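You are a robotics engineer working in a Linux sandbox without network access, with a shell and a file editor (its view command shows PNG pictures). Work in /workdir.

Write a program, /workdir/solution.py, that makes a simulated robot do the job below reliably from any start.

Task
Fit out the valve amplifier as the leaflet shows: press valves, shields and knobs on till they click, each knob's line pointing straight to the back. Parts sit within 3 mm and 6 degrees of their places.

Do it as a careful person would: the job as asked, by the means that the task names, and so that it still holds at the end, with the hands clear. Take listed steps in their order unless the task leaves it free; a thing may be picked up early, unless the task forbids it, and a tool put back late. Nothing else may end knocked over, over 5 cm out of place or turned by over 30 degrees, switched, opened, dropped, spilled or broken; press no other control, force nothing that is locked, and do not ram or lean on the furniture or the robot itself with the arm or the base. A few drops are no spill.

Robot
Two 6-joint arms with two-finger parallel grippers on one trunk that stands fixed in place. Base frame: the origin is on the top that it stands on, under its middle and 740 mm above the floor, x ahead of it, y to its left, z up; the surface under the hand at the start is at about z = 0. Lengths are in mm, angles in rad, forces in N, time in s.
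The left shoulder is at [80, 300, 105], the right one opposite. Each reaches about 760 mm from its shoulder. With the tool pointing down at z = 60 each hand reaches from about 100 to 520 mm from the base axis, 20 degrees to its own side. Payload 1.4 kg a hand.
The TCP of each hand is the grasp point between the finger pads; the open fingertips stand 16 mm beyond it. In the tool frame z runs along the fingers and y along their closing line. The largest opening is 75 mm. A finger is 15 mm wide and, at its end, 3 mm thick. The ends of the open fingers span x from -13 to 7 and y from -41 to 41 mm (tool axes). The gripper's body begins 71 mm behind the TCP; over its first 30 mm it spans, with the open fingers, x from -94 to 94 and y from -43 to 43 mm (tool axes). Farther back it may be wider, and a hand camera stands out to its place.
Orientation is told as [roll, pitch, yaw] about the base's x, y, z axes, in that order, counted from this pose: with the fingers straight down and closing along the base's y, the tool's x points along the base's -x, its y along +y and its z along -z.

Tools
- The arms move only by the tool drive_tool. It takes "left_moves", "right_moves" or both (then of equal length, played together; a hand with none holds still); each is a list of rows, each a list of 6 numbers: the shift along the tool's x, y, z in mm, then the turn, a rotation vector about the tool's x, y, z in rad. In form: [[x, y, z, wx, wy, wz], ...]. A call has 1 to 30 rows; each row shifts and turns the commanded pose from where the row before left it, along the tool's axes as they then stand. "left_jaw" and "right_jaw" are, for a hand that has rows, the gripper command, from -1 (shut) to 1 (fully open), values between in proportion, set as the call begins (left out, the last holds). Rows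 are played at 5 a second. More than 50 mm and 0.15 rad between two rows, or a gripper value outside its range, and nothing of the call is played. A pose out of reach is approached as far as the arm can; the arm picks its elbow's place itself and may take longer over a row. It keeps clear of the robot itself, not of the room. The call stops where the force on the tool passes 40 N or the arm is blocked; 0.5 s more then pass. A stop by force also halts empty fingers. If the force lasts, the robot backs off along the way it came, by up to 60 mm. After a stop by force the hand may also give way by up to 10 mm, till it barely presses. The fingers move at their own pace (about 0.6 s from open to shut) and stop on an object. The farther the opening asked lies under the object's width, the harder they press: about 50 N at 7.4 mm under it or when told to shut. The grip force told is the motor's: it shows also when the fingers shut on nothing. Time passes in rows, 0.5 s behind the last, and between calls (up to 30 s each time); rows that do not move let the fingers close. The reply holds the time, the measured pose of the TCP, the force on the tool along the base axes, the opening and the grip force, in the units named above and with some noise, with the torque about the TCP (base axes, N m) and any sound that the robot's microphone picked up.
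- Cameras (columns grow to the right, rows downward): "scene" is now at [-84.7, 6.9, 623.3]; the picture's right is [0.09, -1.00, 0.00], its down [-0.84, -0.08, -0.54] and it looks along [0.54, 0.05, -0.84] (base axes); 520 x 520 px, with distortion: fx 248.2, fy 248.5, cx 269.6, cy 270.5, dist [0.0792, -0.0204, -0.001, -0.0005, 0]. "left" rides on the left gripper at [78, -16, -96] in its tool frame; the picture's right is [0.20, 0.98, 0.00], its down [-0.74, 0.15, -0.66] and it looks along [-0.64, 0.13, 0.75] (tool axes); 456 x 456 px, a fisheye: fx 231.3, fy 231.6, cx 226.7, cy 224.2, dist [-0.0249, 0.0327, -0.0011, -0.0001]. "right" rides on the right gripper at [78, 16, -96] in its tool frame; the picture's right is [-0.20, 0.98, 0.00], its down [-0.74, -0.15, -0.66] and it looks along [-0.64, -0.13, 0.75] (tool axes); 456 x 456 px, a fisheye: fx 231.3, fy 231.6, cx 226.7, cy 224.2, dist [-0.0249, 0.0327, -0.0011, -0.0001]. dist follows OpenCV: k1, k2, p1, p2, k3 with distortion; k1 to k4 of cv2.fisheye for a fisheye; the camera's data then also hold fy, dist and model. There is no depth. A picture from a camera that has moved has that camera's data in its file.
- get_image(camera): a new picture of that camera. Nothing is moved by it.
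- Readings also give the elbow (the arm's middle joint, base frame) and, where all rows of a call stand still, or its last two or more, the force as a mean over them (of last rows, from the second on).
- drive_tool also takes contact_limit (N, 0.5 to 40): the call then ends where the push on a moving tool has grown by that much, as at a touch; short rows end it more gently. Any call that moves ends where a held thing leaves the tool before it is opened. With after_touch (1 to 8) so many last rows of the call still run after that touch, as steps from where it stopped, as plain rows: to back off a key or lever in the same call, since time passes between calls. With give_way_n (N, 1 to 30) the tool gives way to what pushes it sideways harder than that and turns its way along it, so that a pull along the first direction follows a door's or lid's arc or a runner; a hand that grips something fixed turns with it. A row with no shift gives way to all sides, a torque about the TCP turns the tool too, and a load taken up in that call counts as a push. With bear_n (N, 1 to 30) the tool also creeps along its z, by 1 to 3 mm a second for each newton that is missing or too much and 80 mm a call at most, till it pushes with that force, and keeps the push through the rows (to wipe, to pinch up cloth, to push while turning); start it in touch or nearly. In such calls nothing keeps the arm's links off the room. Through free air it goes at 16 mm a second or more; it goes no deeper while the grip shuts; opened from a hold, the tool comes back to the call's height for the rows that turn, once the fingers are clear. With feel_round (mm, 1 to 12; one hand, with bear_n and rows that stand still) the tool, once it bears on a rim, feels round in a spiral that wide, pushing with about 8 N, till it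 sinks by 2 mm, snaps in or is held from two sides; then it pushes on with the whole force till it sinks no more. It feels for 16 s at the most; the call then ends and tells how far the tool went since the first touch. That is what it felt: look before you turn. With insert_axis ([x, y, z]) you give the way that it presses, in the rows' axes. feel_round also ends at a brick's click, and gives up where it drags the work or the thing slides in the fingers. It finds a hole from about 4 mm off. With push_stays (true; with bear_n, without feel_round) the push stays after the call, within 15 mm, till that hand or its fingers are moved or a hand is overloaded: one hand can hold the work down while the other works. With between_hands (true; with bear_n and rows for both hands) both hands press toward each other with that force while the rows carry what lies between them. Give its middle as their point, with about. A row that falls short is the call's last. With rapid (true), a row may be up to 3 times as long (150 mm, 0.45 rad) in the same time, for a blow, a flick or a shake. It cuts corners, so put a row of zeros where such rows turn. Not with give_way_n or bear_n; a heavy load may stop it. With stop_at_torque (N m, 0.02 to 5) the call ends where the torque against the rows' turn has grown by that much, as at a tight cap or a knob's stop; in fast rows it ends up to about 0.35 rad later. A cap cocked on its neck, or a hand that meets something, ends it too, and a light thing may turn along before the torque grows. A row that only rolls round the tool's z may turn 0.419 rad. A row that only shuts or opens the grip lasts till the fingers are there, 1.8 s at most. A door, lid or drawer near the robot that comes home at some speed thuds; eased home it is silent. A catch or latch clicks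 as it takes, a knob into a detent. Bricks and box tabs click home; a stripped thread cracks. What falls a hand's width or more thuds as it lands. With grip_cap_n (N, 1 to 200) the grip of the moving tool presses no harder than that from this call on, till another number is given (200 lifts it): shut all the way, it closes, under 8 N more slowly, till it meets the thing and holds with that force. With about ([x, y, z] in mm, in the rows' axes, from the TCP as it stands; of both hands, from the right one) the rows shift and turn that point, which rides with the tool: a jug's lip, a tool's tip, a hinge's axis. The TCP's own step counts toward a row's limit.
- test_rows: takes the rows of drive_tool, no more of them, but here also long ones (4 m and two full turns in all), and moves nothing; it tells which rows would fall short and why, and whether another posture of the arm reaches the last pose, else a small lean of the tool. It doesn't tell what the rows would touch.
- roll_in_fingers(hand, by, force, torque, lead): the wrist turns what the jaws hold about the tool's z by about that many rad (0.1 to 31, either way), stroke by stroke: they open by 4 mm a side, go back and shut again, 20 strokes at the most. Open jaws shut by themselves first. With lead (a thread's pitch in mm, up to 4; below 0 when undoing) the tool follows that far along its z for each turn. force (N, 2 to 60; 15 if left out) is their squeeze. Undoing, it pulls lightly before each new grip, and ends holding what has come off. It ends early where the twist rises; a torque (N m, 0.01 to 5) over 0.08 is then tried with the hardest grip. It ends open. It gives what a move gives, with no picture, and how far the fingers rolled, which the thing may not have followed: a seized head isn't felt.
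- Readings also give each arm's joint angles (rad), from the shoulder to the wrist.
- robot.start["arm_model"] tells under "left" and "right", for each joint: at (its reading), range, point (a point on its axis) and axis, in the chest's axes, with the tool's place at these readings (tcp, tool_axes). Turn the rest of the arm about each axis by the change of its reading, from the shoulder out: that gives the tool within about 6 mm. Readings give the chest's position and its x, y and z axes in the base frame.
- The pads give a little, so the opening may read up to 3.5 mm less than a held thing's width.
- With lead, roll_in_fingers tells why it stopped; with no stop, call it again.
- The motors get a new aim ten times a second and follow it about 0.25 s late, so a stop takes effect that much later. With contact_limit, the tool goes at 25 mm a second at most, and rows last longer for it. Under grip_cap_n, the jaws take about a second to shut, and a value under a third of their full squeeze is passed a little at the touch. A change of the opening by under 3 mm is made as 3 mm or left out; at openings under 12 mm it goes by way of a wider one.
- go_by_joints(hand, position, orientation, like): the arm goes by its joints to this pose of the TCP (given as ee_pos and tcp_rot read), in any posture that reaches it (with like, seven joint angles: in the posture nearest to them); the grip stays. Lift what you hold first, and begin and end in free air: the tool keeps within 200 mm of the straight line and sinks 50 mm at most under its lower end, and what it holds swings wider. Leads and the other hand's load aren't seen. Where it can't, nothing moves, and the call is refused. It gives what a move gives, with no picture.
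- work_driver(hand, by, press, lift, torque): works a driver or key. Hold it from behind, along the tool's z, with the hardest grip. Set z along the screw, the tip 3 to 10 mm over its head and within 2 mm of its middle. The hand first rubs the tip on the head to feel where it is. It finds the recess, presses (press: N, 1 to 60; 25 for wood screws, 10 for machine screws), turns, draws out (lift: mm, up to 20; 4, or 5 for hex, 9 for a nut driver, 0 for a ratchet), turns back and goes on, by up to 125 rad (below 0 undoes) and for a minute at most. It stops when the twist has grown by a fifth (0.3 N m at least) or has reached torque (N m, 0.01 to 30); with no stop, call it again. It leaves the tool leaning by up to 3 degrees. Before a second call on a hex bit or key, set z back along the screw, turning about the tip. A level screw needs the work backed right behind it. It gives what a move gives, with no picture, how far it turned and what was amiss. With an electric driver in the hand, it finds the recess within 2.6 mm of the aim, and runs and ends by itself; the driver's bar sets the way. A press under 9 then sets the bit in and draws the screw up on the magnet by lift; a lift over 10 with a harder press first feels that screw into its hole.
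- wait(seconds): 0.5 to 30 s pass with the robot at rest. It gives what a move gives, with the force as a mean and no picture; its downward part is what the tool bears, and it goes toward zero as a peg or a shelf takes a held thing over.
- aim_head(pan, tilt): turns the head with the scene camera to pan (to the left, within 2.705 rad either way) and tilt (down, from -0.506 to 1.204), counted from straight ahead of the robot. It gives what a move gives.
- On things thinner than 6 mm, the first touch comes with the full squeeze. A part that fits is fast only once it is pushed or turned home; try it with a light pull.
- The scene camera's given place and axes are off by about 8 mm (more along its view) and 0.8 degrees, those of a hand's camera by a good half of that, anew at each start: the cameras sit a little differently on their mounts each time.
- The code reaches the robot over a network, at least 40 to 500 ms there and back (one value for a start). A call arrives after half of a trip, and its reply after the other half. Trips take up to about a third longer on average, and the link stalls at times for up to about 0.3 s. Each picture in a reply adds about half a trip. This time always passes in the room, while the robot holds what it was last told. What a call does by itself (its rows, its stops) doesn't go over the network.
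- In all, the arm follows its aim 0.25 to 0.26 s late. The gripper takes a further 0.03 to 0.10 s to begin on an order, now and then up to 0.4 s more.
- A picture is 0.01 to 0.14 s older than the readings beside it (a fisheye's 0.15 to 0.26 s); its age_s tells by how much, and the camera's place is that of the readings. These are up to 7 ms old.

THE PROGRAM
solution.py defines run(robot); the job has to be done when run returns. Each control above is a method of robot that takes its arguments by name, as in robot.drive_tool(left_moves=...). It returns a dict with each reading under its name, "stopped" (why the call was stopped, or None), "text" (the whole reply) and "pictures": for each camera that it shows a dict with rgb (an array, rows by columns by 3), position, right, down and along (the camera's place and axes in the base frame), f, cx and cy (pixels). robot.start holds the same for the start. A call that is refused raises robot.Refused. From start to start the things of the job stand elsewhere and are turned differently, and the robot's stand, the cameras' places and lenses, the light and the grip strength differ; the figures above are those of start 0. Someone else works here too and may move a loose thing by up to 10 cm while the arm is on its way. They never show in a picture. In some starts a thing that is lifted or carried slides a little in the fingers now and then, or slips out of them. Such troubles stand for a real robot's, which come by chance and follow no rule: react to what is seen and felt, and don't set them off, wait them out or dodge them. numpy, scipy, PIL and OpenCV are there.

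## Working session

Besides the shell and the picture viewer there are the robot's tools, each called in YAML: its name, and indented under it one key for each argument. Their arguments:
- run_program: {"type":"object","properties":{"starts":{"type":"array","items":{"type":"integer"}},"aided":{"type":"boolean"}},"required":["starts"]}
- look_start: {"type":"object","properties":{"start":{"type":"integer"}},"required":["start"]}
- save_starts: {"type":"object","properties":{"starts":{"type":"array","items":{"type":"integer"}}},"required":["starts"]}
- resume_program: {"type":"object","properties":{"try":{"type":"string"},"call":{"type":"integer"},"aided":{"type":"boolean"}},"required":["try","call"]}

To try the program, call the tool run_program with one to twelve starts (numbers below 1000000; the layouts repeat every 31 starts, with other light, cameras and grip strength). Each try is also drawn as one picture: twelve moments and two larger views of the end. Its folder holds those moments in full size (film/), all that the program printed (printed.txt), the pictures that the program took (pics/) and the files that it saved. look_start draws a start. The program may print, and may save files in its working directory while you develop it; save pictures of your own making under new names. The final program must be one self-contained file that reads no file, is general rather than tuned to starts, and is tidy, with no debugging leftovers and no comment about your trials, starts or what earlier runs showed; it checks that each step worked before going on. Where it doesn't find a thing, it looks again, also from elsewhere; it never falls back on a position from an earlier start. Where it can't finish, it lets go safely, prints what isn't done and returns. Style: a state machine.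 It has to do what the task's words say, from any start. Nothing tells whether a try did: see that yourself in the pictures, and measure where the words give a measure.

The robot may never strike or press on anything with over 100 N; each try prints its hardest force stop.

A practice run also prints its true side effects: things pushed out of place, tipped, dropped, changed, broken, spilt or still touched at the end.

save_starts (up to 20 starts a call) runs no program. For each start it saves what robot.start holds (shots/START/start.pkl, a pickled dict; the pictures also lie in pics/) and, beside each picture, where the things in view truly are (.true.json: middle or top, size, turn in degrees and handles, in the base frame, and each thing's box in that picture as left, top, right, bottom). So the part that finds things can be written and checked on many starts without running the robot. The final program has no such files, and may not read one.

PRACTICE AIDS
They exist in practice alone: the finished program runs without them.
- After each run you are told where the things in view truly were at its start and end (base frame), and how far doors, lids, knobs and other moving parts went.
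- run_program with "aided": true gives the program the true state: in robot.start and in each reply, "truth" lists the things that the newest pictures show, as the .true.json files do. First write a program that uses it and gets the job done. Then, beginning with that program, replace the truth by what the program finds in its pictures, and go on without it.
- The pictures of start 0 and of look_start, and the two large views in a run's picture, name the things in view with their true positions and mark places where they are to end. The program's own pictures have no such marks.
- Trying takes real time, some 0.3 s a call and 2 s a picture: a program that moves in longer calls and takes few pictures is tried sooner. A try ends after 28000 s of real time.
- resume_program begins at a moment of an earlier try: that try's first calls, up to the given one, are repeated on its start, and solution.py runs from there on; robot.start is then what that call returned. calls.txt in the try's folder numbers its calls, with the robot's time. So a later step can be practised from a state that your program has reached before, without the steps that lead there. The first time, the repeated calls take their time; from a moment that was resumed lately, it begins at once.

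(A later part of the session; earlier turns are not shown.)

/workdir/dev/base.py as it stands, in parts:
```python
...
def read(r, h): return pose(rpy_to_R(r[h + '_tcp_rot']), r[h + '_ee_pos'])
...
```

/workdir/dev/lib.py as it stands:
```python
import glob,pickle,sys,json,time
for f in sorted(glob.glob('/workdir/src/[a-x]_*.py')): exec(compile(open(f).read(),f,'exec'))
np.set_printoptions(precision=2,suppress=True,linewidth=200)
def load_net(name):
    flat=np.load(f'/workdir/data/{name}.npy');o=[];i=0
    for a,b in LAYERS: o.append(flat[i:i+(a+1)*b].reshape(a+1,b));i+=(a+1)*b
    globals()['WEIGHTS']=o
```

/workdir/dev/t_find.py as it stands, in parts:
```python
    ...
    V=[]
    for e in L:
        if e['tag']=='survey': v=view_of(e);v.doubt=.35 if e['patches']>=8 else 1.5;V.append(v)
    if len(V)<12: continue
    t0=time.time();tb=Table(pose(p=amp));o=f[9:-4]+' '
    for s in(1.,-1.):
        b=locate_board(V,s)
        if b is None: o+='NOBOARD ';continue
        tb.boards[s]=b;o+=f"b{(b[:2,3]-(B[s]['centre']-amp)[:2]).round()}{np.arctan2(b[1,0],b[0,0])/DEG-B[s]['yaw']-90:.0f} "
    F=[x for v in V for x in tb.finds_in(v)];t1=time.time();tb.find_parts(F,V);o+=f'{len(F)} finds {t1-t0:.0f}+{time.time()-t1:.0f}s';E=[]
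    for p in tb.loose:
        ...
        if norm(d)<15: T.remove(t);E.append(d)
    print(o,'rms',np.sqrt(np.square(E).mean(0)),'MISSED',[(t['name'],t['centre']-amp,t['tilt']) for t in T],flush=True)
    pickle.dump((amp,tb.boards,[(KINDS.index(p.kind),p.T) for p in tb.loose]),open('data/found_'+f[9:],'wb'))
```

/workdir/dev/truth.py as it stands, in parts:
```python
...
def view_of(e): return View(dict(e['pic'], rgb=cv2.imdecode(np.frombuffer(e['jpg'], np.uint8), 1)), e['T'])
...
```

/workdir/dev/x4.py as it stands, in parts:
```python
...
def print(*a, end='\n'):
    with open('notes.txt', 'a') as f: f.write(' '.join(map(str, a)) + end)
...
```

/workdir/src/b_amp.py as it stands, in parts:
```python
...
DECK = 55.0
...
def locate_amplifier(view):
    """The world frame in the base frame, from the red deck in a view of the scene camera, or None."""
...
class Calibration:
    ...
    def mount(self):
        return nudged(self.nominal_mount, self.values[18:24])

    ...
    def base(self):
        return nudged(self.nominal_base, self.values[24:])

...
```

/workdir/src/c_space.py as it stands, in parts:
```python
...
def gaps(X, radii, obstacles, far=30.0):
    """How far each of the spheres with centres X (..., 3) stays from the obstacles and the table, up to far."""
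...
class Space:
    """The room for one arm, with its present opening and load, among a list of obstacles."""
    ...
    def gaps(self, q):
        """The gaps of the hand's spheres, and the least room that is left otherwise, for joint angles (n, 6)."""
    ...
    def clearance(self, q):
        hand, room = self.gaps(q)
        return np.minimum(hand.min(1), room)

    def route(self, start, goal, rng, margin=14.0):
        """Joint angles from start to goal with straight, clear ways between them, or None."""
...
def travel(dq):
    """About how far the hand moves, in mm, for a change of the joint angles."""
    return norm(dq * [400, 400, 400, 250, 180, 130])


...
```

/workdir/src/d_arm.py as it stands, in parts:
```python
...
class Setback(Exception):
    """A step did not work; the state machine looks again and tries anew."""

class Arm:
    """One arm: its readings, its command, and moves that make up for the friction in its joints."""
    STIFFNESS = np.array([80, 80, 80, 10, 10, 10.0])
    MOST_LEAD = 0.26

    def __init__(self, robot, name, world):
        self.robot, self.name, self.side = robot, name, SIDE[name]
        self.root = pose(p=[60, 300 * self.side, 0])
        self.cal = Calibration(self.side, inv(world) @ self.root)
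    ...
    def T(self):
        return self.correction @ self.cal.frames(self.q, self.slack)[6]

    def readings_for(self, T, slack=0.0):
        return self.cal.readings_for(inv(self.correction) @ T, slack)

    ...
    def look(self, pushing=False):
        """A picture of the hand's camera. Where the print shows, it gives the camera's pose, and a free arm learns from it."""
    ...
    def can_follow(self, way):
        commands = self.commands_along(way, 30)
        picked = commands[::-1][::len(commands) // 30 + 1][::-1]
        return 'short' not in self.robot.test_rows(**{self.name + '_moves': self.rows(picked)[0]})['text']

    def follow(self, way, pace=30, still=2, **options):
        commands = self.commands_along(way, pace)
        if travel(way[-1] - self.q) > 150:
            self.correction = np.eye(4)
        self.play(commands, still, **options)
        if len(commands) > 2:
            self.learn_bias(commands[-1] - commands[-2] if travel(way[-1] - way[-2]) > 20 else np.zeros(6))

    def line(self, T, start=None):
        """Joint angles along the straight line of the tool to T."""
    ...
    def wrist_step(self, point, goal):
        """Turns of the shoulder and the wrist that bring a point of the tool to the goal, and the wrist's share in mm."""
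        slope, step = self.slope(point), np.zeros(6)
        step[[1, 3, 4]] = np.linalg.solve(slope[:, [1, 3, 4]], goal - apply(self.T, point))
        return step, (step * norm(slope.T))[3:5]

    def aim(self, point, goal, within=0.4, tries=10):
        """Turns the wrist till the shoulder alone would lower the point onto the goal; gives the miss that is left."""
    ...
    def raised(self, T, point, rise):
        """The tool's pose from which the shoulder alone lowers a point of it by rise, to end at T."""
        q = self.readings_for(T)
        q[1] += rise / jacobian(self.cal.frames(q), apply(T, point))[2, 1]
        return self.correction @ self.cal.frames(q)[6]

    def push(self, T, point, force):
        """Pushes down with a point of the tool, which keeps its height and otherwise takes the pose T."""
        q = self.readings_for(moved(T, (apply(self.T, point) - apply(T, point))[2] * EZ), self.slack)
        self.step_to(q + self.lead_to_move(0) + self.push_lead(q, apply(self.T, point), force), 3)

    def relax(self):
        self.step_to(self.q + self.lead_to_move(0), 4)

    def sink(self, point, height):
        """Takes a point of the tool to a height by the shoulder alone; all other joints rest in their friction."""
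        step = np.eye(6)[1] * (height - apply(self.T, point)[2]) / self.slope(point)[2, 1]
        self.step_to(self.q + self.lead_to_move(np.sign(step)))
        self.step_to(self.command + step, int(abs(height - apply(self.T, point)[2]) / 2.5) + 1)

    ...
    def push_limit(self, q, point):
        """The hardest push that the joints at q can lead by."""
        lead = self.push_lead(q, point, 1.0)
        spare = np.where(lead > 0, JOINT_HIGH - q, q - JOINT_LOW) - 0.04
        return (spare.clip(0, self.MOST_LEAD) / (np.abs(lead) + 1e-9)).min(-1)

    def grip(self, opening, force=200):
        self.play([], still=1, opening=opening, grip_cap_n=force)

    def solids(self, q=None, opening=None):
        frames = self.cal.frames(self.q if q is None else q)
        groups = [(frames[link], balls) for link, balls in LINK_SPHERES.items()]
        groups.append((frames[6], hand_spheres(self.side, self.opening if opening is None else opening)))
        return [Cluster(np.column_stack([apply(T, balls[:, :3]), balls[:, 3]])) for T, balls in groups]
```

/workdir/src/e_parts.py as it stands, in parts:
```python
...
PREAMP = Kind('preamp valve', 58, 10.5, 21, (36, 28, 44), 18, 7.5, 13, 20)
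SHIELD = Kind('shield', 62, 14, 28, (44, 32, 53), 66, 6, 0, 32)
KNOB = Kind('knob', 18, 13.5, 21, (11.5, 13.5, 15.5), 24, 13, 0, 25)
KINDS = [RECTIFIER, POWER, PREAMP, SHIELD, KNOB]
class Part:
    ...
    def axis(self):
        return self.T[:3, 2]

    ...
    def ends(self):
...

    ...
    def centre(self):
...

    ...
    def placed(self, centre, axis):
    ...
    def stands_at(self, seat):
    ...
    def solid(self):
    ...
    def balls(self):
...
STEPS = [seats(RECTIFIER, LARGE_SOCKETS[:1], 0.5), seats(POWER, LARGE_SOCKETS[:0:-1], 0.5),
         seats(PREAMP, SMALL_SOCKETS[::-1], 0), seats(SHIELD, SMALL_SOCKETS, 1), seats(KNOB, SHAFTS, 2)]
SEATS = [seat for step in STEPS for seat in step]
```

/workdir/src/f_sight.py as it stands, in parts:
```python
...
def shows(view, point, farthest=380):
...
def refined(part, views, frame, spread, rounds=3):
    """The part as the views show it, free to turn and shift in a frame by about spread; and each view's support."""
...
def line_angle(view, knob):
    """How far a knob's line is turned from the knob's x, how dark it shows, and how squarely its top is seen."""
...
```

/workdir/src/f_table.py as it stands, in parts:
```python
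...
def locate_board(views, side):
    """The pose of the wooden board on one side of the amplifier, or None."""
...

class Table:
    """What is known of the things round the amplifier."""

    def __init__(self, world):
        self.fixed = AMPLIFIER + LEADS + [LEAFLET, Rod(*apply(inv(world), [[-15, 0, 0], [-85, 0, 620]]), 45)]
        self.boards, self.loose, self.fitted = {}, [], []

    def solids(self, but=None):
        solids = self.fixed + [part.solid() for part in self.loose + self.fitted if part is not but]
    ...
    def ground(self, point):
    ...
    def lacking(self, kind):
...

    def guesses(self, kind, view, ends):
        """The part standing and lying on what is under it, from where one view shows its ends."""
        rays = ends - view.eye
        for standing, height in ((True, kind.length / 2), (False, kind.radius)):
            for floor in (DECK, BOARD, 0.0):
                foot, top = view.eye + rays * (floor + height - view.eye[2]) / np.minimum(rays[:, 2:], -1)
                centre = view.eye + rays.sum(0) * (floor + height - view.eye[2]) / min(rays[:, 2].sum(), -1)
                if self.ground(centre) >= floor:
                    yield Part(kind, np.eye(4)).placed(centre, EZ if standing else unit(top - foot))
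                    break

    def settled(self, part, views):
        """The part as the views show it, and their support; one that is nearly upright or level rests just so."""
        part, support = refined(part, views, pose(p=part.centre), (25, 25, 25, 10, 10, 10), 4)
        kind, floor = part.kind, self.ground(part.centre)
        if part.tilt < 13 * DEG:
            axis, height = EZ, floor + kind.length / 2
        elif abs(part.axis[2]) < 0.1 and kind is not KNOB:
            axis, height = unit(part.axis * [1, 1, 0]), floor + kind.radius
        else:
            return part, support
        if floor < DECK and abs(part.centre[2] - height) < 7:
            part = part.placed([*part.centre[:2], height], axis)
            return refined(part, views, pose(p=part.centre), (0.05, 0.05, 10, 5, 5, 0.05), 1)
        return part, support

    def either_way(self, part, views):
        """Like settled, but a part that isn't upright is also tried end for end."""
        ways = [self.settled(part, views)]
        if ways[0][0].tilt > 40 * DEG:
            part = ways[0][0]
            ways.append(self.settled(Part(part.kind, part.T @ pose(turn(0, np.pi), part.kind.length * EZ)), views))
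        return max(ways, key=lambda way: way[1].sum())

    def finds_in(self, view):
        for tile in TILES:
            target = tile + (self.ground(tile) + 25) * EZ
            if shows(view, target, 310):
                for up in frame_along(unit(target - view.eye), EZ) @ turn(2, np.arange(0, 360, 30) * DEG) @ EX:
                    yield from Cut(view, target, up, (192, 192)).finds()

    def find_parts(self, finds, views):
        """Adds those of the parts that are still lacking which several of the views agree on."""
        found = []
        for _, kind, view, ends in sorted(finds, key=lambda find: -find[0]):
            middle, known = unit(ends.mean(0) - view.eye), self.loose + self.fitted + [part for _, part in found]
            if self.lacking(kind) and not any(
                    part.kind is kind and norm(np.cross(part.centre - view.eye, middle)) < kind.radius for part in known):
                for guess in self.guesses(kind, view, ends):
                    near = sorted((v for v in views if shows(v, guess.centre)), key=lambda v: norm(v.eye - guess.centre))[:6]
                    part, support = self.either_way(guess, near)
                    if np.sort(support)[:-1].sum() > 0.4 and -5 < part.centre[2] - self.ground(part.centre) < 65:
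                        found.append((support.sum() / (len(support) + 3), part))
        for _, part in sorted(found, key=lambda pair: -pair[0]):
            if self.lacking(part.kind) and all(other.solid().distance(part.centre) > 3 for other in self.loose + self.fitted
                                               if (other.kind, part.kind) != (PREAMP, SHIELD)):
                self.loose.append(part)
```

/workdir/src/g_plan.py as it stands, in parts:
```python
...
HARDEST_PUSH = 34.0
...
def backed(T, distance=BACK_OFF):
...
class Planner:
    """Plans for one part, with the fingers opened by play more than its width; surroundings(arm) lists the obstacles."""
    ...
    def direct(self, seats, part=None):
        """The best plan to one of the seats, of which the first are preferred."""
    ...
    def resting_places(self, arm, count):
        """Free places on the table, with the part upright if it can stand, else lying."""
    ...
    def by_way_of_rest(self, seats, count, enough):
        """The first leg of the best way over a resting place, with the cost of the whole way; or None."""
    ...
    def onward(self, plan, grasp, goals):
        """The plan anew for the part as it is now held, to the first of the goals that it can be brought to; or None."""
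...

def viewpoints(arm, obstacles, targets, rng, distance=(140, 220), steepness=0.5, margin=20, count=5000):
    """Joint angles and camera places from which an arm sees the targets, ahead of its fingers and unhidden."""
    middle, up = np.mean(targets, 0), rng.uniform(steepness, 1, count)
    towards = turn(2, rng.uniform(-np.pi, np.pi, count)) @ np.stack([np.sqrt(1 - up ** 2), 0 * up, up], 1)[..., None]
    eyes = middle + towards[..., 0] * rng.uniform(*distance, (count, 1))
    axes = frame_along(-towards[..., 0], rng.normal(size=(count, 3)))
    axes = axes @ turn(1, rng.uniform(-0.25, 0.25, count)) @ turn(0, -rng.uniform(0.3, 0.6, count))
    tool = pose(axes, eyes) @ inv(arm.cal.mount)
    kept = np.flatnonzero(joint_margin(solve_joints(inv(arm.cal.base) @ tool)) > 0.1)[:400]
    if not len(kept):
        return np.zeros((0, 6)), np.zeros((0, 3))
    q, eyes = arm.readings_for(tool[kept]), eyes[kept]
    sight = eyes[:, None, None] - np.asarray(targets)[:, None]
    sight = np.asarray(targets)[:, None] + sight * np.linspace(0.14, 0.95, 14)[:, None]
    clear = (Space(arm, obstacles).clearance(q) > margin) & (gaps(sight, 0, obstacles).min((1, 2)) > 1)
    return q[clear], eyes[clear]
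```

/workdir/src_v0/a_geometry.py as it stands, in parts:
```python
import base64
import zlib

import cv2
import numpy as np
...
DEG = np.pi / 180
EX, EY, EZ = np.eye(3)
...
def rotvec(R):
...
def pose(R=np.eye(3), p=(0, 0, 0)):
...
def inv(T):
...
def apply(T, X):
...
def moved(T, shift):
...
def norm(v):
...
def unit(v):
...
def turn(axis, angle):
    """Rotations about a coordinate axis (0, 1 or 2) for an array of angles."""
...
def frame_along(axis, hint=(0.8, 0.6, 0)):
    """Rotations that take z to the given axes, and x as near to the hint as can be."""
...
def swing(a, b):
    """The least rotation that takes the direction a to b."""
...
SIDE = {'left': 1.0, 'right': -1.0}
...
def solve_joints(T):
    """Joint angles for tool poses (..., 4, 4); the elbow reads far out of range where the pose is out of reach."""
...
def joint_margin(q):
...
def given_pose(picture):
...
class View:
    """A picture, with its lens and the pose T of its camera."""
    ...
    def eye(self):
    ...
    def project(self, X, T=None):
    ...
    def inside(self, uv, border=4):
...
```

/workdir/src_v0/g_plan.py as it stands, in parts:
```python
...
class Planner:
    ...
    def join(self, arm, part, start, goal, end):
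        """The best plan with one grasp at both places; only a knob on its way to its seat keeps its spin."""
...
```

```bash
cd /workdir; python3 - <<'E'
s=open('src/g_plan.py').read()
s=s.replace("def viewpoints(arm, obstacles, targets, rng, distance=(140, 220), steepness=0.5, margin=20, count=5000):","def viewpoints(arm, obstacles, target, rng, distance, steepness, avoid=(), count=6000):")
a=s.index('    """Joint angles and camera places');s=s[:a]+'''    """Joint angles and camera places from which an arm sees a target, ahead of its fingers and unhidden."""
    up = rng.uniform(steepness, 1, count)
    towards = (turn(2, rng.uniform(-np.pi, np.pi, count)) @ np.stack([np.sqrt(1 - up ** 2), 0 * up, up], 1)[..., None])[..., 0]
    eyes = target + towards * rng.uniform(*distance, (count, 1))
    axes = frame_along(-towards, rng.normal(size=(count, 3)))
    axes = axes @ turn(1, rng.uniform(-0.25, 0.25, count)) @ turn(0, -rng.uniform(0.3, 0.6, count))
    tool = pose(axes, eyes) @ inv(arm.cal.mount)
    kept = np.flatnonzero(joint_margin(solve_joints(inv(arm.cal.base) @ tool)) > 0.12)[:600]
    if not len(kept):
        return np.zeros((0, 6)), np.zeros((0, 3))
    q, eyes = arm.readings_for(tool[kept]), eyes[kept]
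    clear = (Space(arm, [*obstacles, *avoid]).clearance(q) > 22) & unhidden(eyes, target, obstacles)
    return q[clear], eyes[clear]


def unhidden(eyes, targets, obstacles):
    return gaps(targets + (eyes - targets) * np.linspace(0.14, 0.95, 18)[:, None, None], 0, obstacles).min(0) > 1
'''
open('src/g_plan.py','w').write(s)
E
cat > src/h_job.py <<'E'


# ---------------------------------------------------------------- the job

SEARCH = [np.zeros(3)] * 2 + [turn(2, k * 2.4) @ EX * (1.1 + 0.1 * k) for k in range(12)]
GRIP = 50
MOST_TRIES = 10


class Job:
    """The state machine: each state is a method that does one step, checks it, and gives the next state."""

    def __init__(self, robot):
        self.robot, self.rng = robot, np.random.default_rng(0)
        self.arms, self.table, self.tries = [], None, dict.fromkeys(SEATS, 0)
        self.seats, self.part, self.plan, self.watcher = [], None, None, None
        self.held, self.reaching, self.line_read = None, False, False
        self.last_seen, self.misses, self.mishaps, self.reviews = np.zeros(3), 0, 0, 0

    def run(self):
        state, setbacks = self.start, 0
        while state and setbacks < 80:
            try:
                state = state()
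            except (Setback, self.robot.Refused) as setback:
                print(f'{state.__name__}: {setback}')
                state, setbacks = self.recover, setbacks + 1
        self.finish()

    # -------- moving and looking

    def other(self, arm):
        return self.arms[arm is self.arms[0]]

    def obstacles(self, arm, but=None):
        return self.table.solids(but) + self.other(arm).solids()

    def go(self, arm, q, avoid=(), **options):
        load = self.held.balls() if self.held and arm is self.plan.arm else None
        space = Space(arm, [*self.obstacles(arm), *avoid], options.get('opening'), load)
        for _ in range(4):
            way = space.route(arm.q, q, self.rng)
            if way is not None and arm.can_follow(way):
                return arm.follow(way, **options)
        raise NoWay(f'there is no clear way for the {arm.name} arm')

    def park(self, *arms, avoid=()):
        for arm in arms:
            if travel(arm.q - arm.rest) > 25:
                self.go(arm, arm.rest, avoid, still=0)
            if arm.opening < 70:
                arm.grip(75)

    def views_of(self, target, count, but=None, distance=(130, 200), steepness=0.4, avoid=(), earlier=()):
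        """Pictures of a target, from directions that differ as much as they can from each other and from earlier ones."""
        views = []
        for arm in sorted(self.arms, key=lambda arm: norm(arm.cal.base[:3, 3] - target)):
            if len(views) < count:
                self.park(self.other(arm), avoid=avoid)
                q, eyes = viewpoints(arm, self.obstacles(arm, but), target, self.rng, distance, steepness, avoid)
                towards, left = unit(eyes - target), np.ones(len(q), bool)
                while len(views) < count and left.any() and (~left).sum() < count + 4:
                    variety = np.min([left * 0.9] + [norm(towards - unit(v.eye - target)) for v in (*earlier, *views)], 0)
                    best = np.where(left, variety + 0.3 * towards[:, 2] - travel(q - arm.q) / 2500, -np.inf).argmax()
                    left[best] = False
                    with suppress(NoWay):
                        self.go(arm, q[best], avoid)
                        views.append(arm.look())
        return views

    def post_watcher(self):
        """The free arm puts its camera where it sees the seat from the side."""
        plan, arm, watcher = self.plan, self.plan.arm, self.other(self.plan.arm)
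        kind, self.watcher = plan.part.kind, None
        hover, foot = moved(plan.goal_tool, kind.lift * EZ), plan.seat.ends[0] + (kind.entry + 8) * EZ
        taken = [plan.goal_tool, moved(hover, 15 * EZ), backed(plan.goal_tool), backed(plan.part.T @ plan.grasp)]
        busy = [solid for T in taken for solid in arm.solids(arm.readings_for(T), plan.opening)]
        q, eyes = viewpoints(watcher, self.obstacles(watcher, plan.part) + busy, foot, self.rng, (140, 300), 0.2,
                             [plan.part.solid()], 16000)
        towards, own = unit(eyes - foot), unit(apply(hover, arm.cal.mount[:3, 3]) - foot)
        worth = norm(np.cross(towards, own)) * norm(towards[:, :2]) ** 0.7 / (norm(eyes - foot) + 30)
        for best in np.argsort(-worth)[:4]:
            with suppress(NoWay):
                self.go(watcher, q[best])
                self.watcher = watcher
                return

    def with_line(self, knob, views, most=np.pi):
        """A knob with its x along the line that the views show, and whether they do show it."""
        readings = [(*line_angle(view, knob), view) for view in views if shows(view, knob.centre)]
        readings = [(facing / norm(view.eye - knob.centre), angle) for angle, darkness, facing, view in readings
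                    if darkness > 0.2 and facing > 0.3 and abs(angle) < most]
        return Part(KNOB, knob.T @ pose(turn(2, max(readings, default=(0, 0))[1]))), bool(readings)

    def check_place(self):
        """The part is where the hand is going; small differences are taken over."""
        part, views = self.plan.part, [self.plan.arm.look()]
        seen, support = refined(part, views, pose(p=part.centre), (0.7, 0.7, 6, 6, 6, 1))
        if part.kind is KNOB:
            seen = self.with_line(seen, views)[0]
        if support.sum() < 0.15 or norm(seen.ends - part.ends).max() > 11 or seen.T[:3, 0] @ part.T[:3, 0] < np.cos(20 * DEG):
            raise Setback(f'the {part.kind.name} is not where it was')
        part.T = seen.T

    def holds(self):
        kind = self.plan.part.kind
        return kind.width - 6 < self.plan.arm.opening < 2 * kind.radius + 2

    def measure_held(self, watcher=None, pushing=False):
        """Finds anew how the part sits in the fingers; gives the part in the world."""
        views = [self.plan.arm.look(pushing)] + ([watcher.look()] if watcher else [])
        if not self.holds():
            raise Setback(f'the {self.held.kind.name} has slipped from the fingers')
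        held, tool = self.held, views[0].tool
        held = held.placed(held.centre * [1, 0, 1], unit(held.axis * [1, 0, 1]))
        views[0].doubt = 0.3
        part, _ = refined(Part(held.kind, tool @ held.T), views, tool, (1.2, 6, 1.2, 2.5, 0.7, 2.5))
        if part.kind is KNOB:
            part, self.line_read = self.with_line(part, views)
        self.held = Part(part.kind, inv(tool) @ part.T)
        return part

    def goal_tool(self):
        """The pose of the tool, near the planned one, that brings the part as it is now held to the goal."""
        goal, R = self.plan.goal, self.plan.goal_tool[:3, :3]
        if self.plan.seat and self.held.kind is KNOB:
            return goal.T @ inv(self.held.T)
        R = swing(R @ self.held.axis, goal.axis) @ R
        return pose(R, goal.ends[0] - R @ self.held.ends[0])

    def planner(self, part, play):
        return Planner(self.arms, lambda arm: self.table.solids(part) + self.other(arm).solids(self.other(arm).rest, 75),
                       part, play, self.rng)

    def let_go(self):
        arm = self.plan.arm
        arm.grip(self.plan.opening)
        self.held = None
        arm.follow(arm.line(backed(arm.T)), pace=12)
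        self.reaching = False

    # -------- states

    def start(self):
        picture = self.robot.start['pictures']['scene']
        for pan, tilt in ((0, 1.0), (0.3, 0.9), (-0.3, 0.9), (0, 0.7)):
            world = locate_amplifier(View(picture, given_pose(picture)))
            if world is not None:
                self.table, self.arms = Table(world), [Arm(self.robot, name, world) for name in SIDE]
                return self.calibrate
            self.robot.aim_head(pan=pan, tilt=tilt)
            picture = self.robot.get_image(camera='scene')['pictures']['scene']
        return None

    def calibrate(self):
        """Each arm looks at the print on the deck from a dozen postures that differ as much as they can."""
        for arm in self.arms:
            self.park(*self.arms, avoid=UNSEEN)
            q, _ = viewpoints(arm, self.obstacles(arm), np.array([-25, 0, DECK + 20]), self.rng, (180, 250), 0.55, UNSEEN)
            visited = [arm.q]
            while len(arm.cal.samples) < 12 and len(visited) < min(25, len(q)):
                visited.append(q[(norm(q[:, None] - visited).min(1) * (len(visited) > 1) - 0.15 * norm(q - arm.q)).argmax()])
                with suppress(NoWay):
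                    self.go(arm, visited[-1], UNSEEN)
                    arm.look()
            if len(arm.cal.samples) < 12:
                raise Setback(f'the {arm.name} camera does not find the print')
        return self.survey

    def survey(self):
        """Looks at the table tile by tile: at all of it the first time, later from where a part went missing outwards."""
        table, first, views, finds = self.table, len(self.table.boards) < 2, [], []
        targets = np.array([tile + (table.ground(tile) + 30) * EZ for tile in TILES])
        seen, focus = np.zeros(len(TILES)), targets[-1] if first else self.last_seen
        self.park(*self.arms)
        while seen.min() < 2 and (first or table.lacking(self.seats[0].kind)):
            k = np.where(seen < 2, norm(targets - focus), np.inf).argmin()
            for view in self.views_of(targets[k], int(2 - seen[k]), None, (170, 240), 0.65, UNSEEN, views):
                views.append(view)
                finds += table.finds_in(view)
                seen += (norm(targets - view.eye) < 280) & (unit(view.eye - targets)[:, 2] > 0.6) & \
                    view.inside(view.project(targets), 50) & unhidden(view.eye, targets, table.solids() + view.arm.solids()[-1:])
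            seen[k] = 2
            if not first:
                table.find_parts(finds, views)
        if first:
            boards = {side: locate_board(views, side) for side in SIDE.values()}
            table.boards = {side: T for side, T in boards.items() if T is not None}
            if len(table.boards) < 2:
                raise Setback('the boards are not both in sight')
            table.find_parts(finds, views)
        return self.choose

    def open_seats(self):
        """The empty seats of the first step that isn't done; a shield needs its valve under it."""
        fitted = self.table.fitted
        for step in STEPS:
            seats = [seat for seat in step if seat not in fitted and self.tries[seat] < MOST_TRIES and (
                seat.kind is not SHIELD or any(norm(part.ends[0] - seat.ends[0]) < 5 for part in fitted))]
            if seats:
                return seats
        return []

    def choose(self):
        self.plan, self.seats = None, self.open_seats()
        if not self.seats:
            return self.review
        parts = [part for part in self.table.loose if part.kind is self.seats[0].kind]
        if not parts:
            self.tries[self.seats[0]] += 3
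            return self.survey
        self.part = min(parts, key=lambda part: 12 * part.tries + min(self.planner(part, 13).direct(self.seats).cost, 40)
                        - 100 * any(part.stands_at(seat) for seat in self.seats))
        self.part.tries += 1
        return self.inspect

    def inspect(self):
        """A close look at the chosen part from several sides."""
        part, table = self.part, self.table
        views = self.views_of(part.centre, 2 if part.tilt < 5 * DEG else 4, part)
        seen, support = table.either_way(part, views)
        if support.sum() < 0.35 * max(len(views), 2):
            print(f'the {part.kind.name} is gone from its place')
            table.loose.remove(part)
            self.last_seen, self.tries[self.seats[0]] = part.centre, self.tries[self.seats[0]] + 1
            return self.survey
        part.T = (self.with_line(seen, views)[0] if part.kind is KNOB else Part(part.kind, np.eye(4)).placed(seen.centre, seen.axis)).T
        return self.make_plan

    def make_plan(self):
        seats = [seat for seat in self.seats if self.part.stands_at(seat)] or self.seats
        self.tries[seats[0]] += 1
        for play, count in ((13, 40), (7, 150)):
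            planner = self.planner(self.part, play)
            plan = planner.direct(seats)
            if plan.cost > 22 and not self.part.stands_at(seats[0]) or plan.cost == np.inf:
                plan = min(plan, planner.by_way_of_rest(seats, count, 22) or plan, key=lambda plan: plan.cost)
            if plan.cost < np.inf:
                self.plan = plan
                return self.pick
        raise Setback(f'no grasp reaches the {self.part.kind.name}')

    def pick(self):
        plan, arm, part = self.plan, self.plan.arm, self.plan.part
        self.park(self.other(arm))
        self.watcher = None
        if plan.seat:
            self.park(arm)
            self.post_watcher()
        self.go(arm, arm.readings_for(backed(part.T @ plan.grasp)), opening=plan.opening)
        self.check_place()
        self.reaching = True
        arm.follow(arm.line(part.T @ plan.grasp), pace=12)
        self.check_place()
        if norm(arm.T[:3, 3] - (part.T @ plan.grasp)[:3, 3]) > 2:
            arm.follow(arm.line(part.T @ plan.grasp), pace=4)
        arm.aim(np.zeros(3), (part.T @ plan.grasp)[:3, 3], within=1.0, tries=3)
        arm.grip(0, GRIP)
        if not self.holds():
            raise Setback(f'the fingers closed to {arm.opening:.0f} mm on the {part.kind.name}')
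        self.held, self.misses, self.mishaps = Part(part.kind, inv(arm.T) @ part.T), 0, 0
        self.table.loose.remove(part)
        if plan.seat and part.stands_at(plan.seat) and part.kind is not KNOB:
            self.measure_held(self.watcher)
            return self.align if part.kind is SHIELD else self.press
        return self.lift

    def lift(self):
        arm, part = self.plan.arm, self.measure_held()
        clear = [seat.ends[0, 2] + part.kind.lift + 6 for seat in SEATS if part.stands_at(seat)]
        arm.follow(arm.line(moved(arm.T, (max(clear[0] - part.ends[0, 2], 2) if clear else 26) * EZ)), pace=8)
        self.measure_held()
        return self.carry

    def carry(self):
        plan, arm = self.plan, self.plan.arm
        planner = Planner([arm], self.obstacles, plan.part, plan.opening - self.held.kind.width, self.rng)
        goals = [plan.goal] * (self.mishaps < 3) + list(planner.resting_places(arm, 60)) + [plan.part]
        self.plan = plan = planner.onward(plan, inv(self.held.T), goals) or plan
        self.go(arm, arm.readings_for(moved(self.goal_tool(), (plan.part.kind.lift + 12 if plan.seat else 24) * EZ)))
        self.misses = 0
        return self.align if plan.seat else self.put_down

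    def align(self):
        """Brings the foot to where the shoulder alone lowers it into the mouth of the seat."""
        arm, kind = self.plan.arm, self.held.kind
        shift = kind.entry * EZ + SEARCH[self.misses]
        mouth = self.plan.seat.ends[0] + shift
        for attempt in range(8):
            self.measure_held(self.watcher)
            foot, goal = self.held.ends[0], self.goal_tool()
            hover = arm.raised(moved(goal, shift), foot, 7)
            offset, twist = apply(arm.T, foot) - mouth, norm(rotvec(hover[:3, :3] @ arm.T[:3, :3].T))
            if twist > 25 * DEG:
                raise Setback(f'the {kind.name} has turned in the fingers')
            if offset[2] > kind.lift - kind.entry - 5 and (twist > 4 * DEG or norm(offset[:2]) > 5):
                arm.follow(arm.line(moved(goal, kind.lift * EZ)), pace=6)
                if kind is SHIELD and attempt < 3:
                    continue
            if twist > (1.5 + 0.25 * attempt) * DEG or not 3 < offset[2] < 12:
                arm.follow(arm.line(hover), pace=6)
            elif norm(arm.wrist_step(foot, mouth)[1]) < 0.45 + 0.07 * attempt:
                break
            arm.aim(foot, mouth)
        return self.press

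    def press(self):
        """Tries lightly whether the part has found its way in, then pushes harder and harder till it clicks."""
        arm, seat, kind, foot = self.plan.arm, self.plan.seat, self.held.kind, self.held.ends[0]
        rim, goal, arm.clicked = seat.ends[0, 2] + kind.entry, self.goal_tool(), False
        limit = min(arm.push_limit(arm.readings_for(goal), seat.ends[0]), HARDEST_PUSH)
        arm.sink(foot, min(rim - (6 if kind is KNOB else 3), apply(arm.T, foot)[2] - 1))
        if kind.trial:
            arm.push_till_click(goal, foot, (kind.trial / 2, min(kind.trial, limit)))
        if not arm.clicked and kind is not SHIELD and self.measure_held(self.watcher, True).ends[0, 2] > rim - 2:
            return self.retry
        if kind is KNOB:
            goal = self.goal_tool()
            arm.follow(arm.line(moved(goal, 2 * EZ)), pace=5)
        in_reach = limit > kind.snap - 3 and (self.line_read or kind is not KNOB)
        if in_reach or kind.trial:
            arm.push_till_click(goal, foot, np.linspace(kind.trial, limit, int((limit - kind.trial) / 3.5) + 2)[1:])
        if arm.clicked:
            return self.release
        return self.retry if in_reach else self.leave

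    def retry(self):
        """Lifts the part for a try a little to the side; one that stays down at its seat is fast already."""
        arm, seat, kind = self.plan.arm, self.plan.seat, self.held.kind
        self.misses += 1
        arm.relax()
        arm.sink(self.held.ends[0], seat.ends[0, 2] + kind.entry + 7)
        if self.measure_held(self.watcher, True).ends[0, 2] < seat.ends[0, 2] + 2:
            return self.release
        if self.misses == len(SEARCH):
            raise Setback(f'the {kind.name} does not find its way in')
        return self.align

    def release(self):
        arm, seat = self.plan.arm, self.plan.seat
        arm.relax()
        self.table.fitted.append(seat)
        self.let_go()
        self.verify(seat, [arm.look()] + ([self.watcher.look()] if self.watcher else []))
        return self.choose

    def leave(self):
        """This grasp can't press the part home; it stays standing in its seat, to be taken again from above."""
        self.plan.arm.relax()
        self.table.loose.append(self.measure_held(self.watcher))
        self.let_go()
        return self.choose

    def put_down(self):
        arm = self.plan.arm
        self.measure_held()
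        arm.follow(arm.line(moved(self.goal_tool(), -1.5 * EZ)), pace=6)
        self.table.loose.append(Part(self.held.kind, arm.T @ self.held.T))
        self.let_go()
        return self.choose

    def verify(self, seat, views):
        """Takes a part off the list of the fitted ones if the views show that it isn't home."""
        part, support = refined(seat, views, seat.T, (2, 2, 1, 1, 1, 5))
        if support.sum() > 0.9 and part.ends[0, 2] > seat.ends[0, 2] + 4:
            print(f'a {seat.kind.name} is not home')
            self.table.fitted.remove(seat)
            self.table.loose.append(part)

    def review(self):
        self.reviews += 1
        views = [view for y in (70, -70) for view in self.views_of(np.array([-20, y, DECK + 30]), 2, None, (170, 230))]
        for seat in list(self.table.fitted):
            if seat.kind is not PREAMP:
                self.verify(seat, views)
        return self.choose if self.open_seats() and self.reviews < 3 else None

    def recover(self):
        """After a setback the hand comes clear, with the part if it still holds it."""
        if not self.table:
            return None
        if self.held:
            self.mishaps += 1
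            self.plan.arm.relax()
            if self.holds() and self.mishaps < 7 and self.plan.seat not in self.table.fitted:
                return self.lift
            self.last_seen = apply(self.plan.arm.T, self.held.centre)
        if self.reaching:
            self.reaching = False
            self.let_go()
        if any(len(arm.cal.samples) < 12 for arm in self.arms):
            return self.calibrate
        return self.choose if len(self.table.boards) == 2 else self.survey

    def finish(self):
        with suppress(Setback, self.robot.Refused):
            if self.held:
                self.let_go()
            self.park(*self.arms)
        undone = [seat.kind.name for seat in SEATS if not self.table or seat not in self.table.fitted]
        print('Not fitted: ' + ', '.join(undone) if undone else 'All valves, shields and knobs are fitted.')


def run(robot):
    Job(robot).run()
E
python3 - <<'E'
s=open('src/d_arm.py').read()
s=s.replace('''class Arm:''','''class NoWay(Setback):
    """An arm can't get somewhere; it hasn't moved."""


class Arm:''')
s=s.replace('''    def relax(self)''','''    def push_till_click(self, T, point, forces):
        with suppress(Setback):
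            for force in forces:
                if not self.clicked:
                    self.push(T, point, force)

    def relax(self)''')
open('src/d_arm.py','w').write(s)
s=open('src/a_geometry.py').read().replace("import zlib\n","import zlib\nfrom contextlib import suppress\n");open('src/a_geometry.py','w').write(s)
E
tail -3 data/net0.log
```

```text
24000 1010s ce 0.300 err 1.87 pooled [1.22 1.85 1.42 2.13]
25000 1049s ce 0.282 err 1.81 pooled [1.18 1.81 1.39 2.06]
26000 1087s ce 0.279 err 1.79 pooled [1.16 1.76 1.37 2.03]
```

```bash
cd /workdir; sleep 170; tail -2 data/net0.log; python3 dev/vis.py data/train0.set data/net0.npy 0 deck | grep -v " [0-9] med"; ls data/*.pkl | tr '\n' ' '
```

```text
29000 1197s ce 0.260 err 1.70 pooled [1.1  1.65 1.31 1.92]
30000 1233s ce 0.255 err 1.68 pooled [1.12 1.66 1.34 1.93]
('knob', 'held', 'deck') 89 med [0.51 0.48 0.34 0.6 ] p90 [1.2  1.43 1.15 1.41] p 0.98
('knob', 'held', 'off') 19 med [0.9  1.38 0.57 1.29] p90 [1.38 3.15 1.72 3.21] p 0.94
('knob', 'stand', 'deck') 302 med [0.38 0.58 0.4  0.54] p90 [1.11 1.72 1.01 1.68] p 0.97
('knob', 'stand', 'off') 904 med [0.71 0.93 0.54 0.64] p90 [1.83 2.41 1.58 2.04] p 0.95
('knob', 'watch', 'deck') 84 med [0.56 0.76 0.81 0.88] p90 [1.45 2.24 1.89 2.24] p 0.89
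('power', 'held', 'deck') 49 med [0.62 0.79 0.62 0.76] p90 [1.76 3.49 1.37 2.18] p 0.94
('power', 'held', 'off') 10 med [0.28 0.66 0.41 0.79] p90 [1.29 2.21 1.49 3.33] p 0.98
('power', 'stand', 'deck') 869 med [0.68 0.99 0.68 0.95] p90 [3.   4.69 2.22 2.95] p 0.88
('power', 'stand', 'off') 332 med [0.51 0.97 0.61 1.06] p90 [1.38 2.59 1.78 3.17] p 0.94
('power', 'watch', 'deck') 50 med [0.71 0.57 1.16 1.64] p90 [3.9  2.51 2.38 4.28] p 0.87
('pream', 'held', 'deck') 109 med [0.45 0.46 0.38 0.6 ] p90 [1.14 1.4  1.21 1.51] p 0.98
('pream', 'held', 'off') 14 med [0.6  0.47 0.44 0.91] p90 [2.22 1.7  1.52 1.81] p 0.97
('pream', 'lying', 'off') 182 med [0.74 0.99 0.9  1.04] p90 [2.19 4.26 2.36 3.27] p 0.93
('pream', 'stand', 'deck') 393 med [0.38 0.79 0.68 1.16] p90 [1.2  2.61 1.96 3.81] p 0.92
('pream', 'stand', 'off') 411 med [0.51 0.72 0.75 0.89] p90 [1.45 1.86 1.84 2.25] p 0.96
('pream', 'watch', 'deck') 54 med [0.44 0.75 0.76 1.  ] p90 [1.33 2.9  2.56 2.78] p 0.8
('recti', 'held', 'deck') 16 med [0.51 1.22 0.45 0.47] p90 [1.17 2.61 0.98 1.31] p 0.97
('recti', 'stand', 'deck') 581 med [0.62 1.09 0.6  1.14] p90 [2.75 4.36 2.29 3.57] p 0.92
('recti', 'stand', 'off') 95 med [0.59 0.83 0.73 1.07] p90 [1.36 2.08 1.63 2.8 ] p 0.98
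('recti', 'watch', 'deck') 26 med [0.47 0.7  0.79 0.96] p90 [1.22 1.8  2.1  2.88] p 0.89
('shiel', 'held', 'deck') 49 med [0.53 0.45 0.37 0.69] p90 [0.94 2.24 1.04 1.67] p 0.96
('shiel', 'lying', 'off') 544 med [0.78 1.19 0.85 1.34] p90 [2.39 3.95 2.44 3.84] p 0.86
('shiel', 'stand', 'deck') 134 med [0.38 1.32 0.95 0.79] p90 [1.76 3.43 2.48 3.25] p 0.92
('shiel', 'stand', 'off') 199 med [0.79 1.62 0.65 1.17] p90 [2.23 4.82 2.11 3.72] p 0.93
('shiel', 'watch', 'deck') 46 med [0.52 0.54 0.88 0.91] p90 [1.4  1.59 1.98 2.81] p 0.81
data/018_start10.pkl data/018_start13.pkl data/019_start0.pkl data/019_start1.pkl data/019_start12.pkl data/019_start17.pkl data/019_start19.pkl data/019_start2.pkl data/019_start23.pkl data/019_start26.pkl data/019_start28.pkl data/019_start4.pkl data/019_start8.pkl data/019_start9.pkl 
```

```bash
cd /workdir; (python3 dev/t_find.py net0 data/018*.pkl data/019_start{0,1,12,17,19}.pkl > /tmp/f1 2>&1 &  python3 dev/t_find.py net0 data/019_start{2,23,26,28,4,8}.pkl > /tmp/f2 2>&1; wait); cat /tmp/f1 /tmp/f2
```

```text
start10 b[ 1. -0.]0 b[ 0. -2.]0 1148 finds 10+68s [knob [-116. -325.    5.] d[-0. -3. -4.] tilt 18/0] rms [0.89 1.23 1.92] MISSED []
start13 b[-0. -1.]-2 b[-1. -1.]0 1081 finds 8+73s rms [0.72 0.74 0.82] MISSED []
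start0 b[0. 0.]-1 b[-1. -0.]0 961 finds 10+63s [knob [-105. -331.   11.] d[-1. -1. -1.] tilt 64/98] rms [0.82 0.6  0.94] MISSED []
start1 b[-0.  1.]0 b[-1. -1.]0 671 finds 13+66s rms [0.93 0.66 1.75] MISSED []
start12 b[-0.  1.]0 b[-1. -0.]0 983 finds 16+87s rms [0.59 0.52 0.82] MISSED []
start17 b[ 0. -1.]2 b[-0. -1.]0 833 finds 13+68s rms [0.74 0.84 0.79] MISSED []
start19 b[-0.  0.]0 b[-1. -0.]0 1017 finds 9+59s rms [0.55 0.57 0.86] MISSED []
start23 b[-0.  0.]0 b[ 0. -1.]0 882 finds 11+55s [knob [ -74. -334.   19.] d[-0. -3.  1.] tilt 34/0] rms [0.53 1.35 0.85] MISSED []
start26 b[-0.  1.]0 b[ 1. -1.]0 824 finds 8+45s rms [0.58 0.9  0.83] MISSED []
start28 b[0. 1.]1 b[ 0. -0.]0 1052 finds 9+64s rms [0.76 0.52 0.86] MISSED []
start4 b[-0. -0.]1 b[ 0. -1.]0 1073 finds 16+89s rms [1.   1.12 0.95] MISSED []
start8 b[-0.  0.]0 b[-1. -1.]0 770 finds 15+76s rms [0.55 0.43 0.83] MISSED []
```

```bash
cd /workdir; python3 - <<'E'
s=open('src/f_table.py').read()
a=s.index('    def guesses');b=s.index('    def settled');s=s[:a]+s[b:]
s=s.replace('''class Table:''','''def crossings(kind, finds):
    """Parts of a kind where the finds of two views cross, those that most views agree on first."""
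    shares, views, ends = zip(*[find[:1] + find[2:] for find in finds if find[1] is kind] or [(0, finds[0][2], EZ + [EX, EY])])
    eyes = np.array([view.eye for view in views])[:, None]
    rays = unit(np.array(ends) - eyes)
    i, j = np.nonzero(np.triu(norm(eyes - eyes[:, 0]) > 30))
    normal = np.cross(rays[i], rays[j])
    p, q = (eyes[a] + rays[a] * ((np.cross(eyes[j] - eyes[i], rays[b]) * normal).sum(-1) / (norm(normal) ** 2 + 1e-9))[..., None]
            for a, b in ((i, j), (j, i)))
    ends = (p + q) / 2
    ends = ends[(norm(p - q).max(1) < 7) & (np.abs(norm(ends[:, 1] - ends[:, 0]) - kind.length) < 5 + 0.15 * kind.length)
                & (ends[..., 2].min(1) > -12) & (ends[..., 2].min(1) < DECK + 60)]
    agreement = (norm(np.cross(ends[:, None] - eyes, rays)).max(2) < 6) * np.array(shares)
    votes = sum(agreement[:, [other is view for other in views]].max(1) for view in set(views))
    return [Part(kind, np.eye(4)).placed((foot + top) / 2, unit(top - foot)) for foot, top in ends[np.argsort(-votes)]]


class Table:''')
a=s.index('    def either_way');b=s.index('    def finds_in')
s=s[:a]+'''    def any_way_up(self, part, views):
        """Like settled, but a part that isn't upright is also tried end for end, and a knob upright."""
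        ways = [self.settled(part, views)]
        part = ways[0][0]
        if part.tilt > 40 * DEG:
            ways.append(self.settled(Part(part.kind, part.T @ pose(turn(0, np.pi), part.kind.length * EZ)), views))
        if part.kind is KNOB and part.tilt > 1 * DEG:
            ways.append(self.settled(part.placed(part.centre, EZ), views))
        return max(ways, key=lambda way: way[1].sum())

'''+s[b:]
a=s.index('        found = []\n');b=s.index('        for _, part in sorted(found')
s=s[:a]+'''        found = []
        for kind in {find[1] for find in finds if self.lacking(find[1])}:
            tried = [part.centre for part in self.loose + self.fitted if part.kind is kind]
            enough = len(tried) + self.lacking(kind) + 3
            for guess in crossings(kind, finds):
                if len(tried) < enough and all(norm(guess.centre - centre) > 1.5 * kind.radius for centre in tried):
                    tried.append(guess.centre)
                    near = sorted((v for v in views if shows(v, guess.centre)), key=lambda v: norm(v.eye - guess.centre))[:6]
                    part, support = self.any_way_up(guess, near)
                    if np.sort(support)[:-1].sum() > 0.4 and -5 < part.centre[2] - self.ground(part.centre) < 65:
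                        found.append((support.sum() / (len(support) + 3), part))
'''+s[b:]
s=s.replace("""zip(*[find[:1] + find[2:] for find in finds if find[1] is kind] or [(0, finds[0][2], EZ + [EX, EY])])""","""zip(*[find[:1] + find[2:] for find in finds if find[1] is kind])""")
s=s.replace("for kind in {find[1] for find in finds if self.lacking(find[1])}:","for kind in [kind for kind in KINDS if self.lacking(kind) and any(find[1] is kind for find in finds)]:")
open('src/f_table.py','w').write(s)
s=open('src/h_job.py').read().replace('either_way','any_way_up');open('src/h_job.py','w').write(s)
s=open('dev/t_find.py').read()
s=s.replace("    print(o,","""    I=[]
    for e in L:
        if e['tag']=='inspect': v=view_of(e);v.doubt=.35 if e['patches']>=8 else 1.5;I.append(v)
    for p in tb.loose:
        if p.tilt>.05:
            q,sup=tb.any_way_up(p,sorted(I,key=lambda v:norm(v.eye-p.centre)+999*(not shows(v,p.centre)))[:4]);ang=np.arccos(min(q.axis@p.axis,1))/DEG
            if ang>6 or p.kind is KNOB: o+=f' <{p.kind.name} {p.centre.round()} turned {ang:.0f} tilt {q.tilt/DEG:.0f} {sup}>'
            p.T=q.T
    print(o,""");open('dev/t_find.py','w').write(s)
E
(python3 dev/t_find.py net0 data/018*.pkl data/019_start{0,1,12,17,19}.pkl > /tmp/f1 2>&1 &  python3 dev/t_find.py net0 data/019_start{2,23,26,28,4,8}.pkl > /tmp/f2 2>&1; wait); cat /tmp/f1 /tmp/f2
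```

```text
start10 b[ 1. -0.]0 b[ 0. -2.]0 1148 finds 10+8s [knob [-116. -325.    6.] d[-0. -3. -3.] tilt 23/0] <knob [-116. -325.    6.] turned 0 tilt 23 []> rms [0.93 1.24 1.89] MISSED []
start13 b[-0. -1.]-2 b[-1. -1.]0 1081 finds 9+5s rms [0.8  0.72 0.82] MISSED []
start0 b[0. 0.]-1 b[-1. -0.]0 961 finds 9+7s [knob [-104. -332.    9.] d[ 0. -2. -3.] tilt 18/98] <knob [-104. -332.    9.] turned 18 tilt 0 [0.14 0.01 0.29 0.41]> rms [0.7  0.71 1.11] MISSED []
start1 b[-0.  1.]0 b[-1. -1.]0 671 finds 8+4s rms [0.92 0.51 0.94] MISSED []
start12 b[-0.  1.]0 b[-1. -0.]0 983 finds 10+7s rms [0.6  0.52 0.83] MISSED []
start17 b[ 0. -1.]2 b[-0. -1.]0 833 finds 11+6s [knob [-154. -320.    9.] d[-0. -1.  0.] tilt 26/0] <knob [-154. -320.    9.] turned 26 tilt 0 [0.63 0.56 0.71 0.  ]> rms [0.68 0.83 0.8 ] MISSED []
start19 b[-0.  0.]0 b[-1. -0.]0 1017 finds 10+6s rms [0.58 0.57 0.86] MISSED []
start23 b[-0.  0.]0 b[ 0. -1.]0 882 finds 10+6s <shield [ -81. -410.   14.] turned 180 tilt 90 [0.65 0.86 0.33 0.81]> rms [0.55 1.06 0.83] MISSED []
start26 b[-0.  1.]0 b[ 1. -1.]0 824 finds 9+5s rms [0.58 0.94 0.86] MISSED [('valve shield', array([ 196., -237.,   14.]), 90)]
start28 b[0. 1.]1 b[ 0. -0.]0 1052 finds 8+6s <shield [ 166. -354.   14.] turned 179 tilt 90 [0.66 0.85 0.87 0.44]> <knob [ -89. -375.   14.] turned 3 tilt 22 [0.97 0.99 0.9  0.61]> rms [0.75 0.54 0.86] MISSED []
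start4 b[-0. -0.]1 b[ 0. -1.]0 1073 finds 9+8s <knob [ -87. -351.   13.] turned 14 tilt 29 [0.93 0.99 0.71 0.48]> rms [0.97 1.11 0.93] MISSED []
start8 b[-0.  0.]0 b[-1. -1.]0 770 finds 10+6s rms [0.53 0.42 0.84] MISSED []
```

```bash
cd /workdir; cat dev/t_plan.py
```

```text
exec(open('dev/lib.py').read()); exec(open('dev/truth.py').read())
class R:
    def __init__(s,st): s.start=st
for i in map(int,sys.argv[1:]):
    st=pickle.load(open(f'shots/{i}/start.pkl','rb'));T={}
    for c in ['scene','left','right']:
        for t in json.load(open(f'shots/{i}/pics/000_{c}.true.json'))['things']: T[(t['name'],tuple(t['centre']))]=t
    p=st['pictures']['scene'];w=locate_amplifier(View(p,given_pose(p)));amp=np.round((w[:3,3]-[35,0,0])/50)*50+[35,0,0]
    arms=[Arm(R(st),h,pose(p=amp)) for h in SIDE]
    fixed=AMPLIFIER+[LEAFLET]+board_solids(pose(p=[0,295,0]),True)+board_solids(pose(p=[0,-295,0]),False)
    parts=[(t,rough_part(t,amp)) for t in T.values() if t['name'] in NAMES];rng=np.random.default_rng(0);done=[];out=f'{i} {amp[:2]}:'
    for step in STEPS:
        cand=sorted([x for x in parts if x[1].kind is step[0].kind],key=lambda x:x[1].tilt)
        for seat,(t,part) in zip(step,cand):
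            parts=[x for x in parts if x[1] is not part];out+='\n  '*(seat is step[0] and part.kind in(SHIELD,))+' '+part.kind.name[:3]
            for sign in ((1,-1) if t['tilt']>3 else (1,)):
                part=rough_part(t,amp,sign);t0=time.time()
                P=Planner(arms,lambda a:fixed+[x[1].solid() for x in parts]+[d.solid() for d in done if norm(d.centre-seat.centre)>10],part,seat,rng)
                d=P.direct();phi=lambda d:int(round(np.arctan2(-d.grasp[2,0],-d.grasp[2,2])/DEG))
                out+=f"[{'L' if t['tilt']>3 else ''}{d.arm.name[0]}{d.score:.0f}@{phi(d)}" if d.score>-99 else '[L-' if t['tilt']>3 else '[-'
                if d.score<2:
                    v=P.by_way_of_rest();out+=f" via {v.score:.0f}@{phi(v)} t{v.goal.tilt/DEG:.0f} {time.time()-t0:.0f}s" if v else ' NONE'
                out+=']'
            done.append(seat)
    print(out,flush=True)
```

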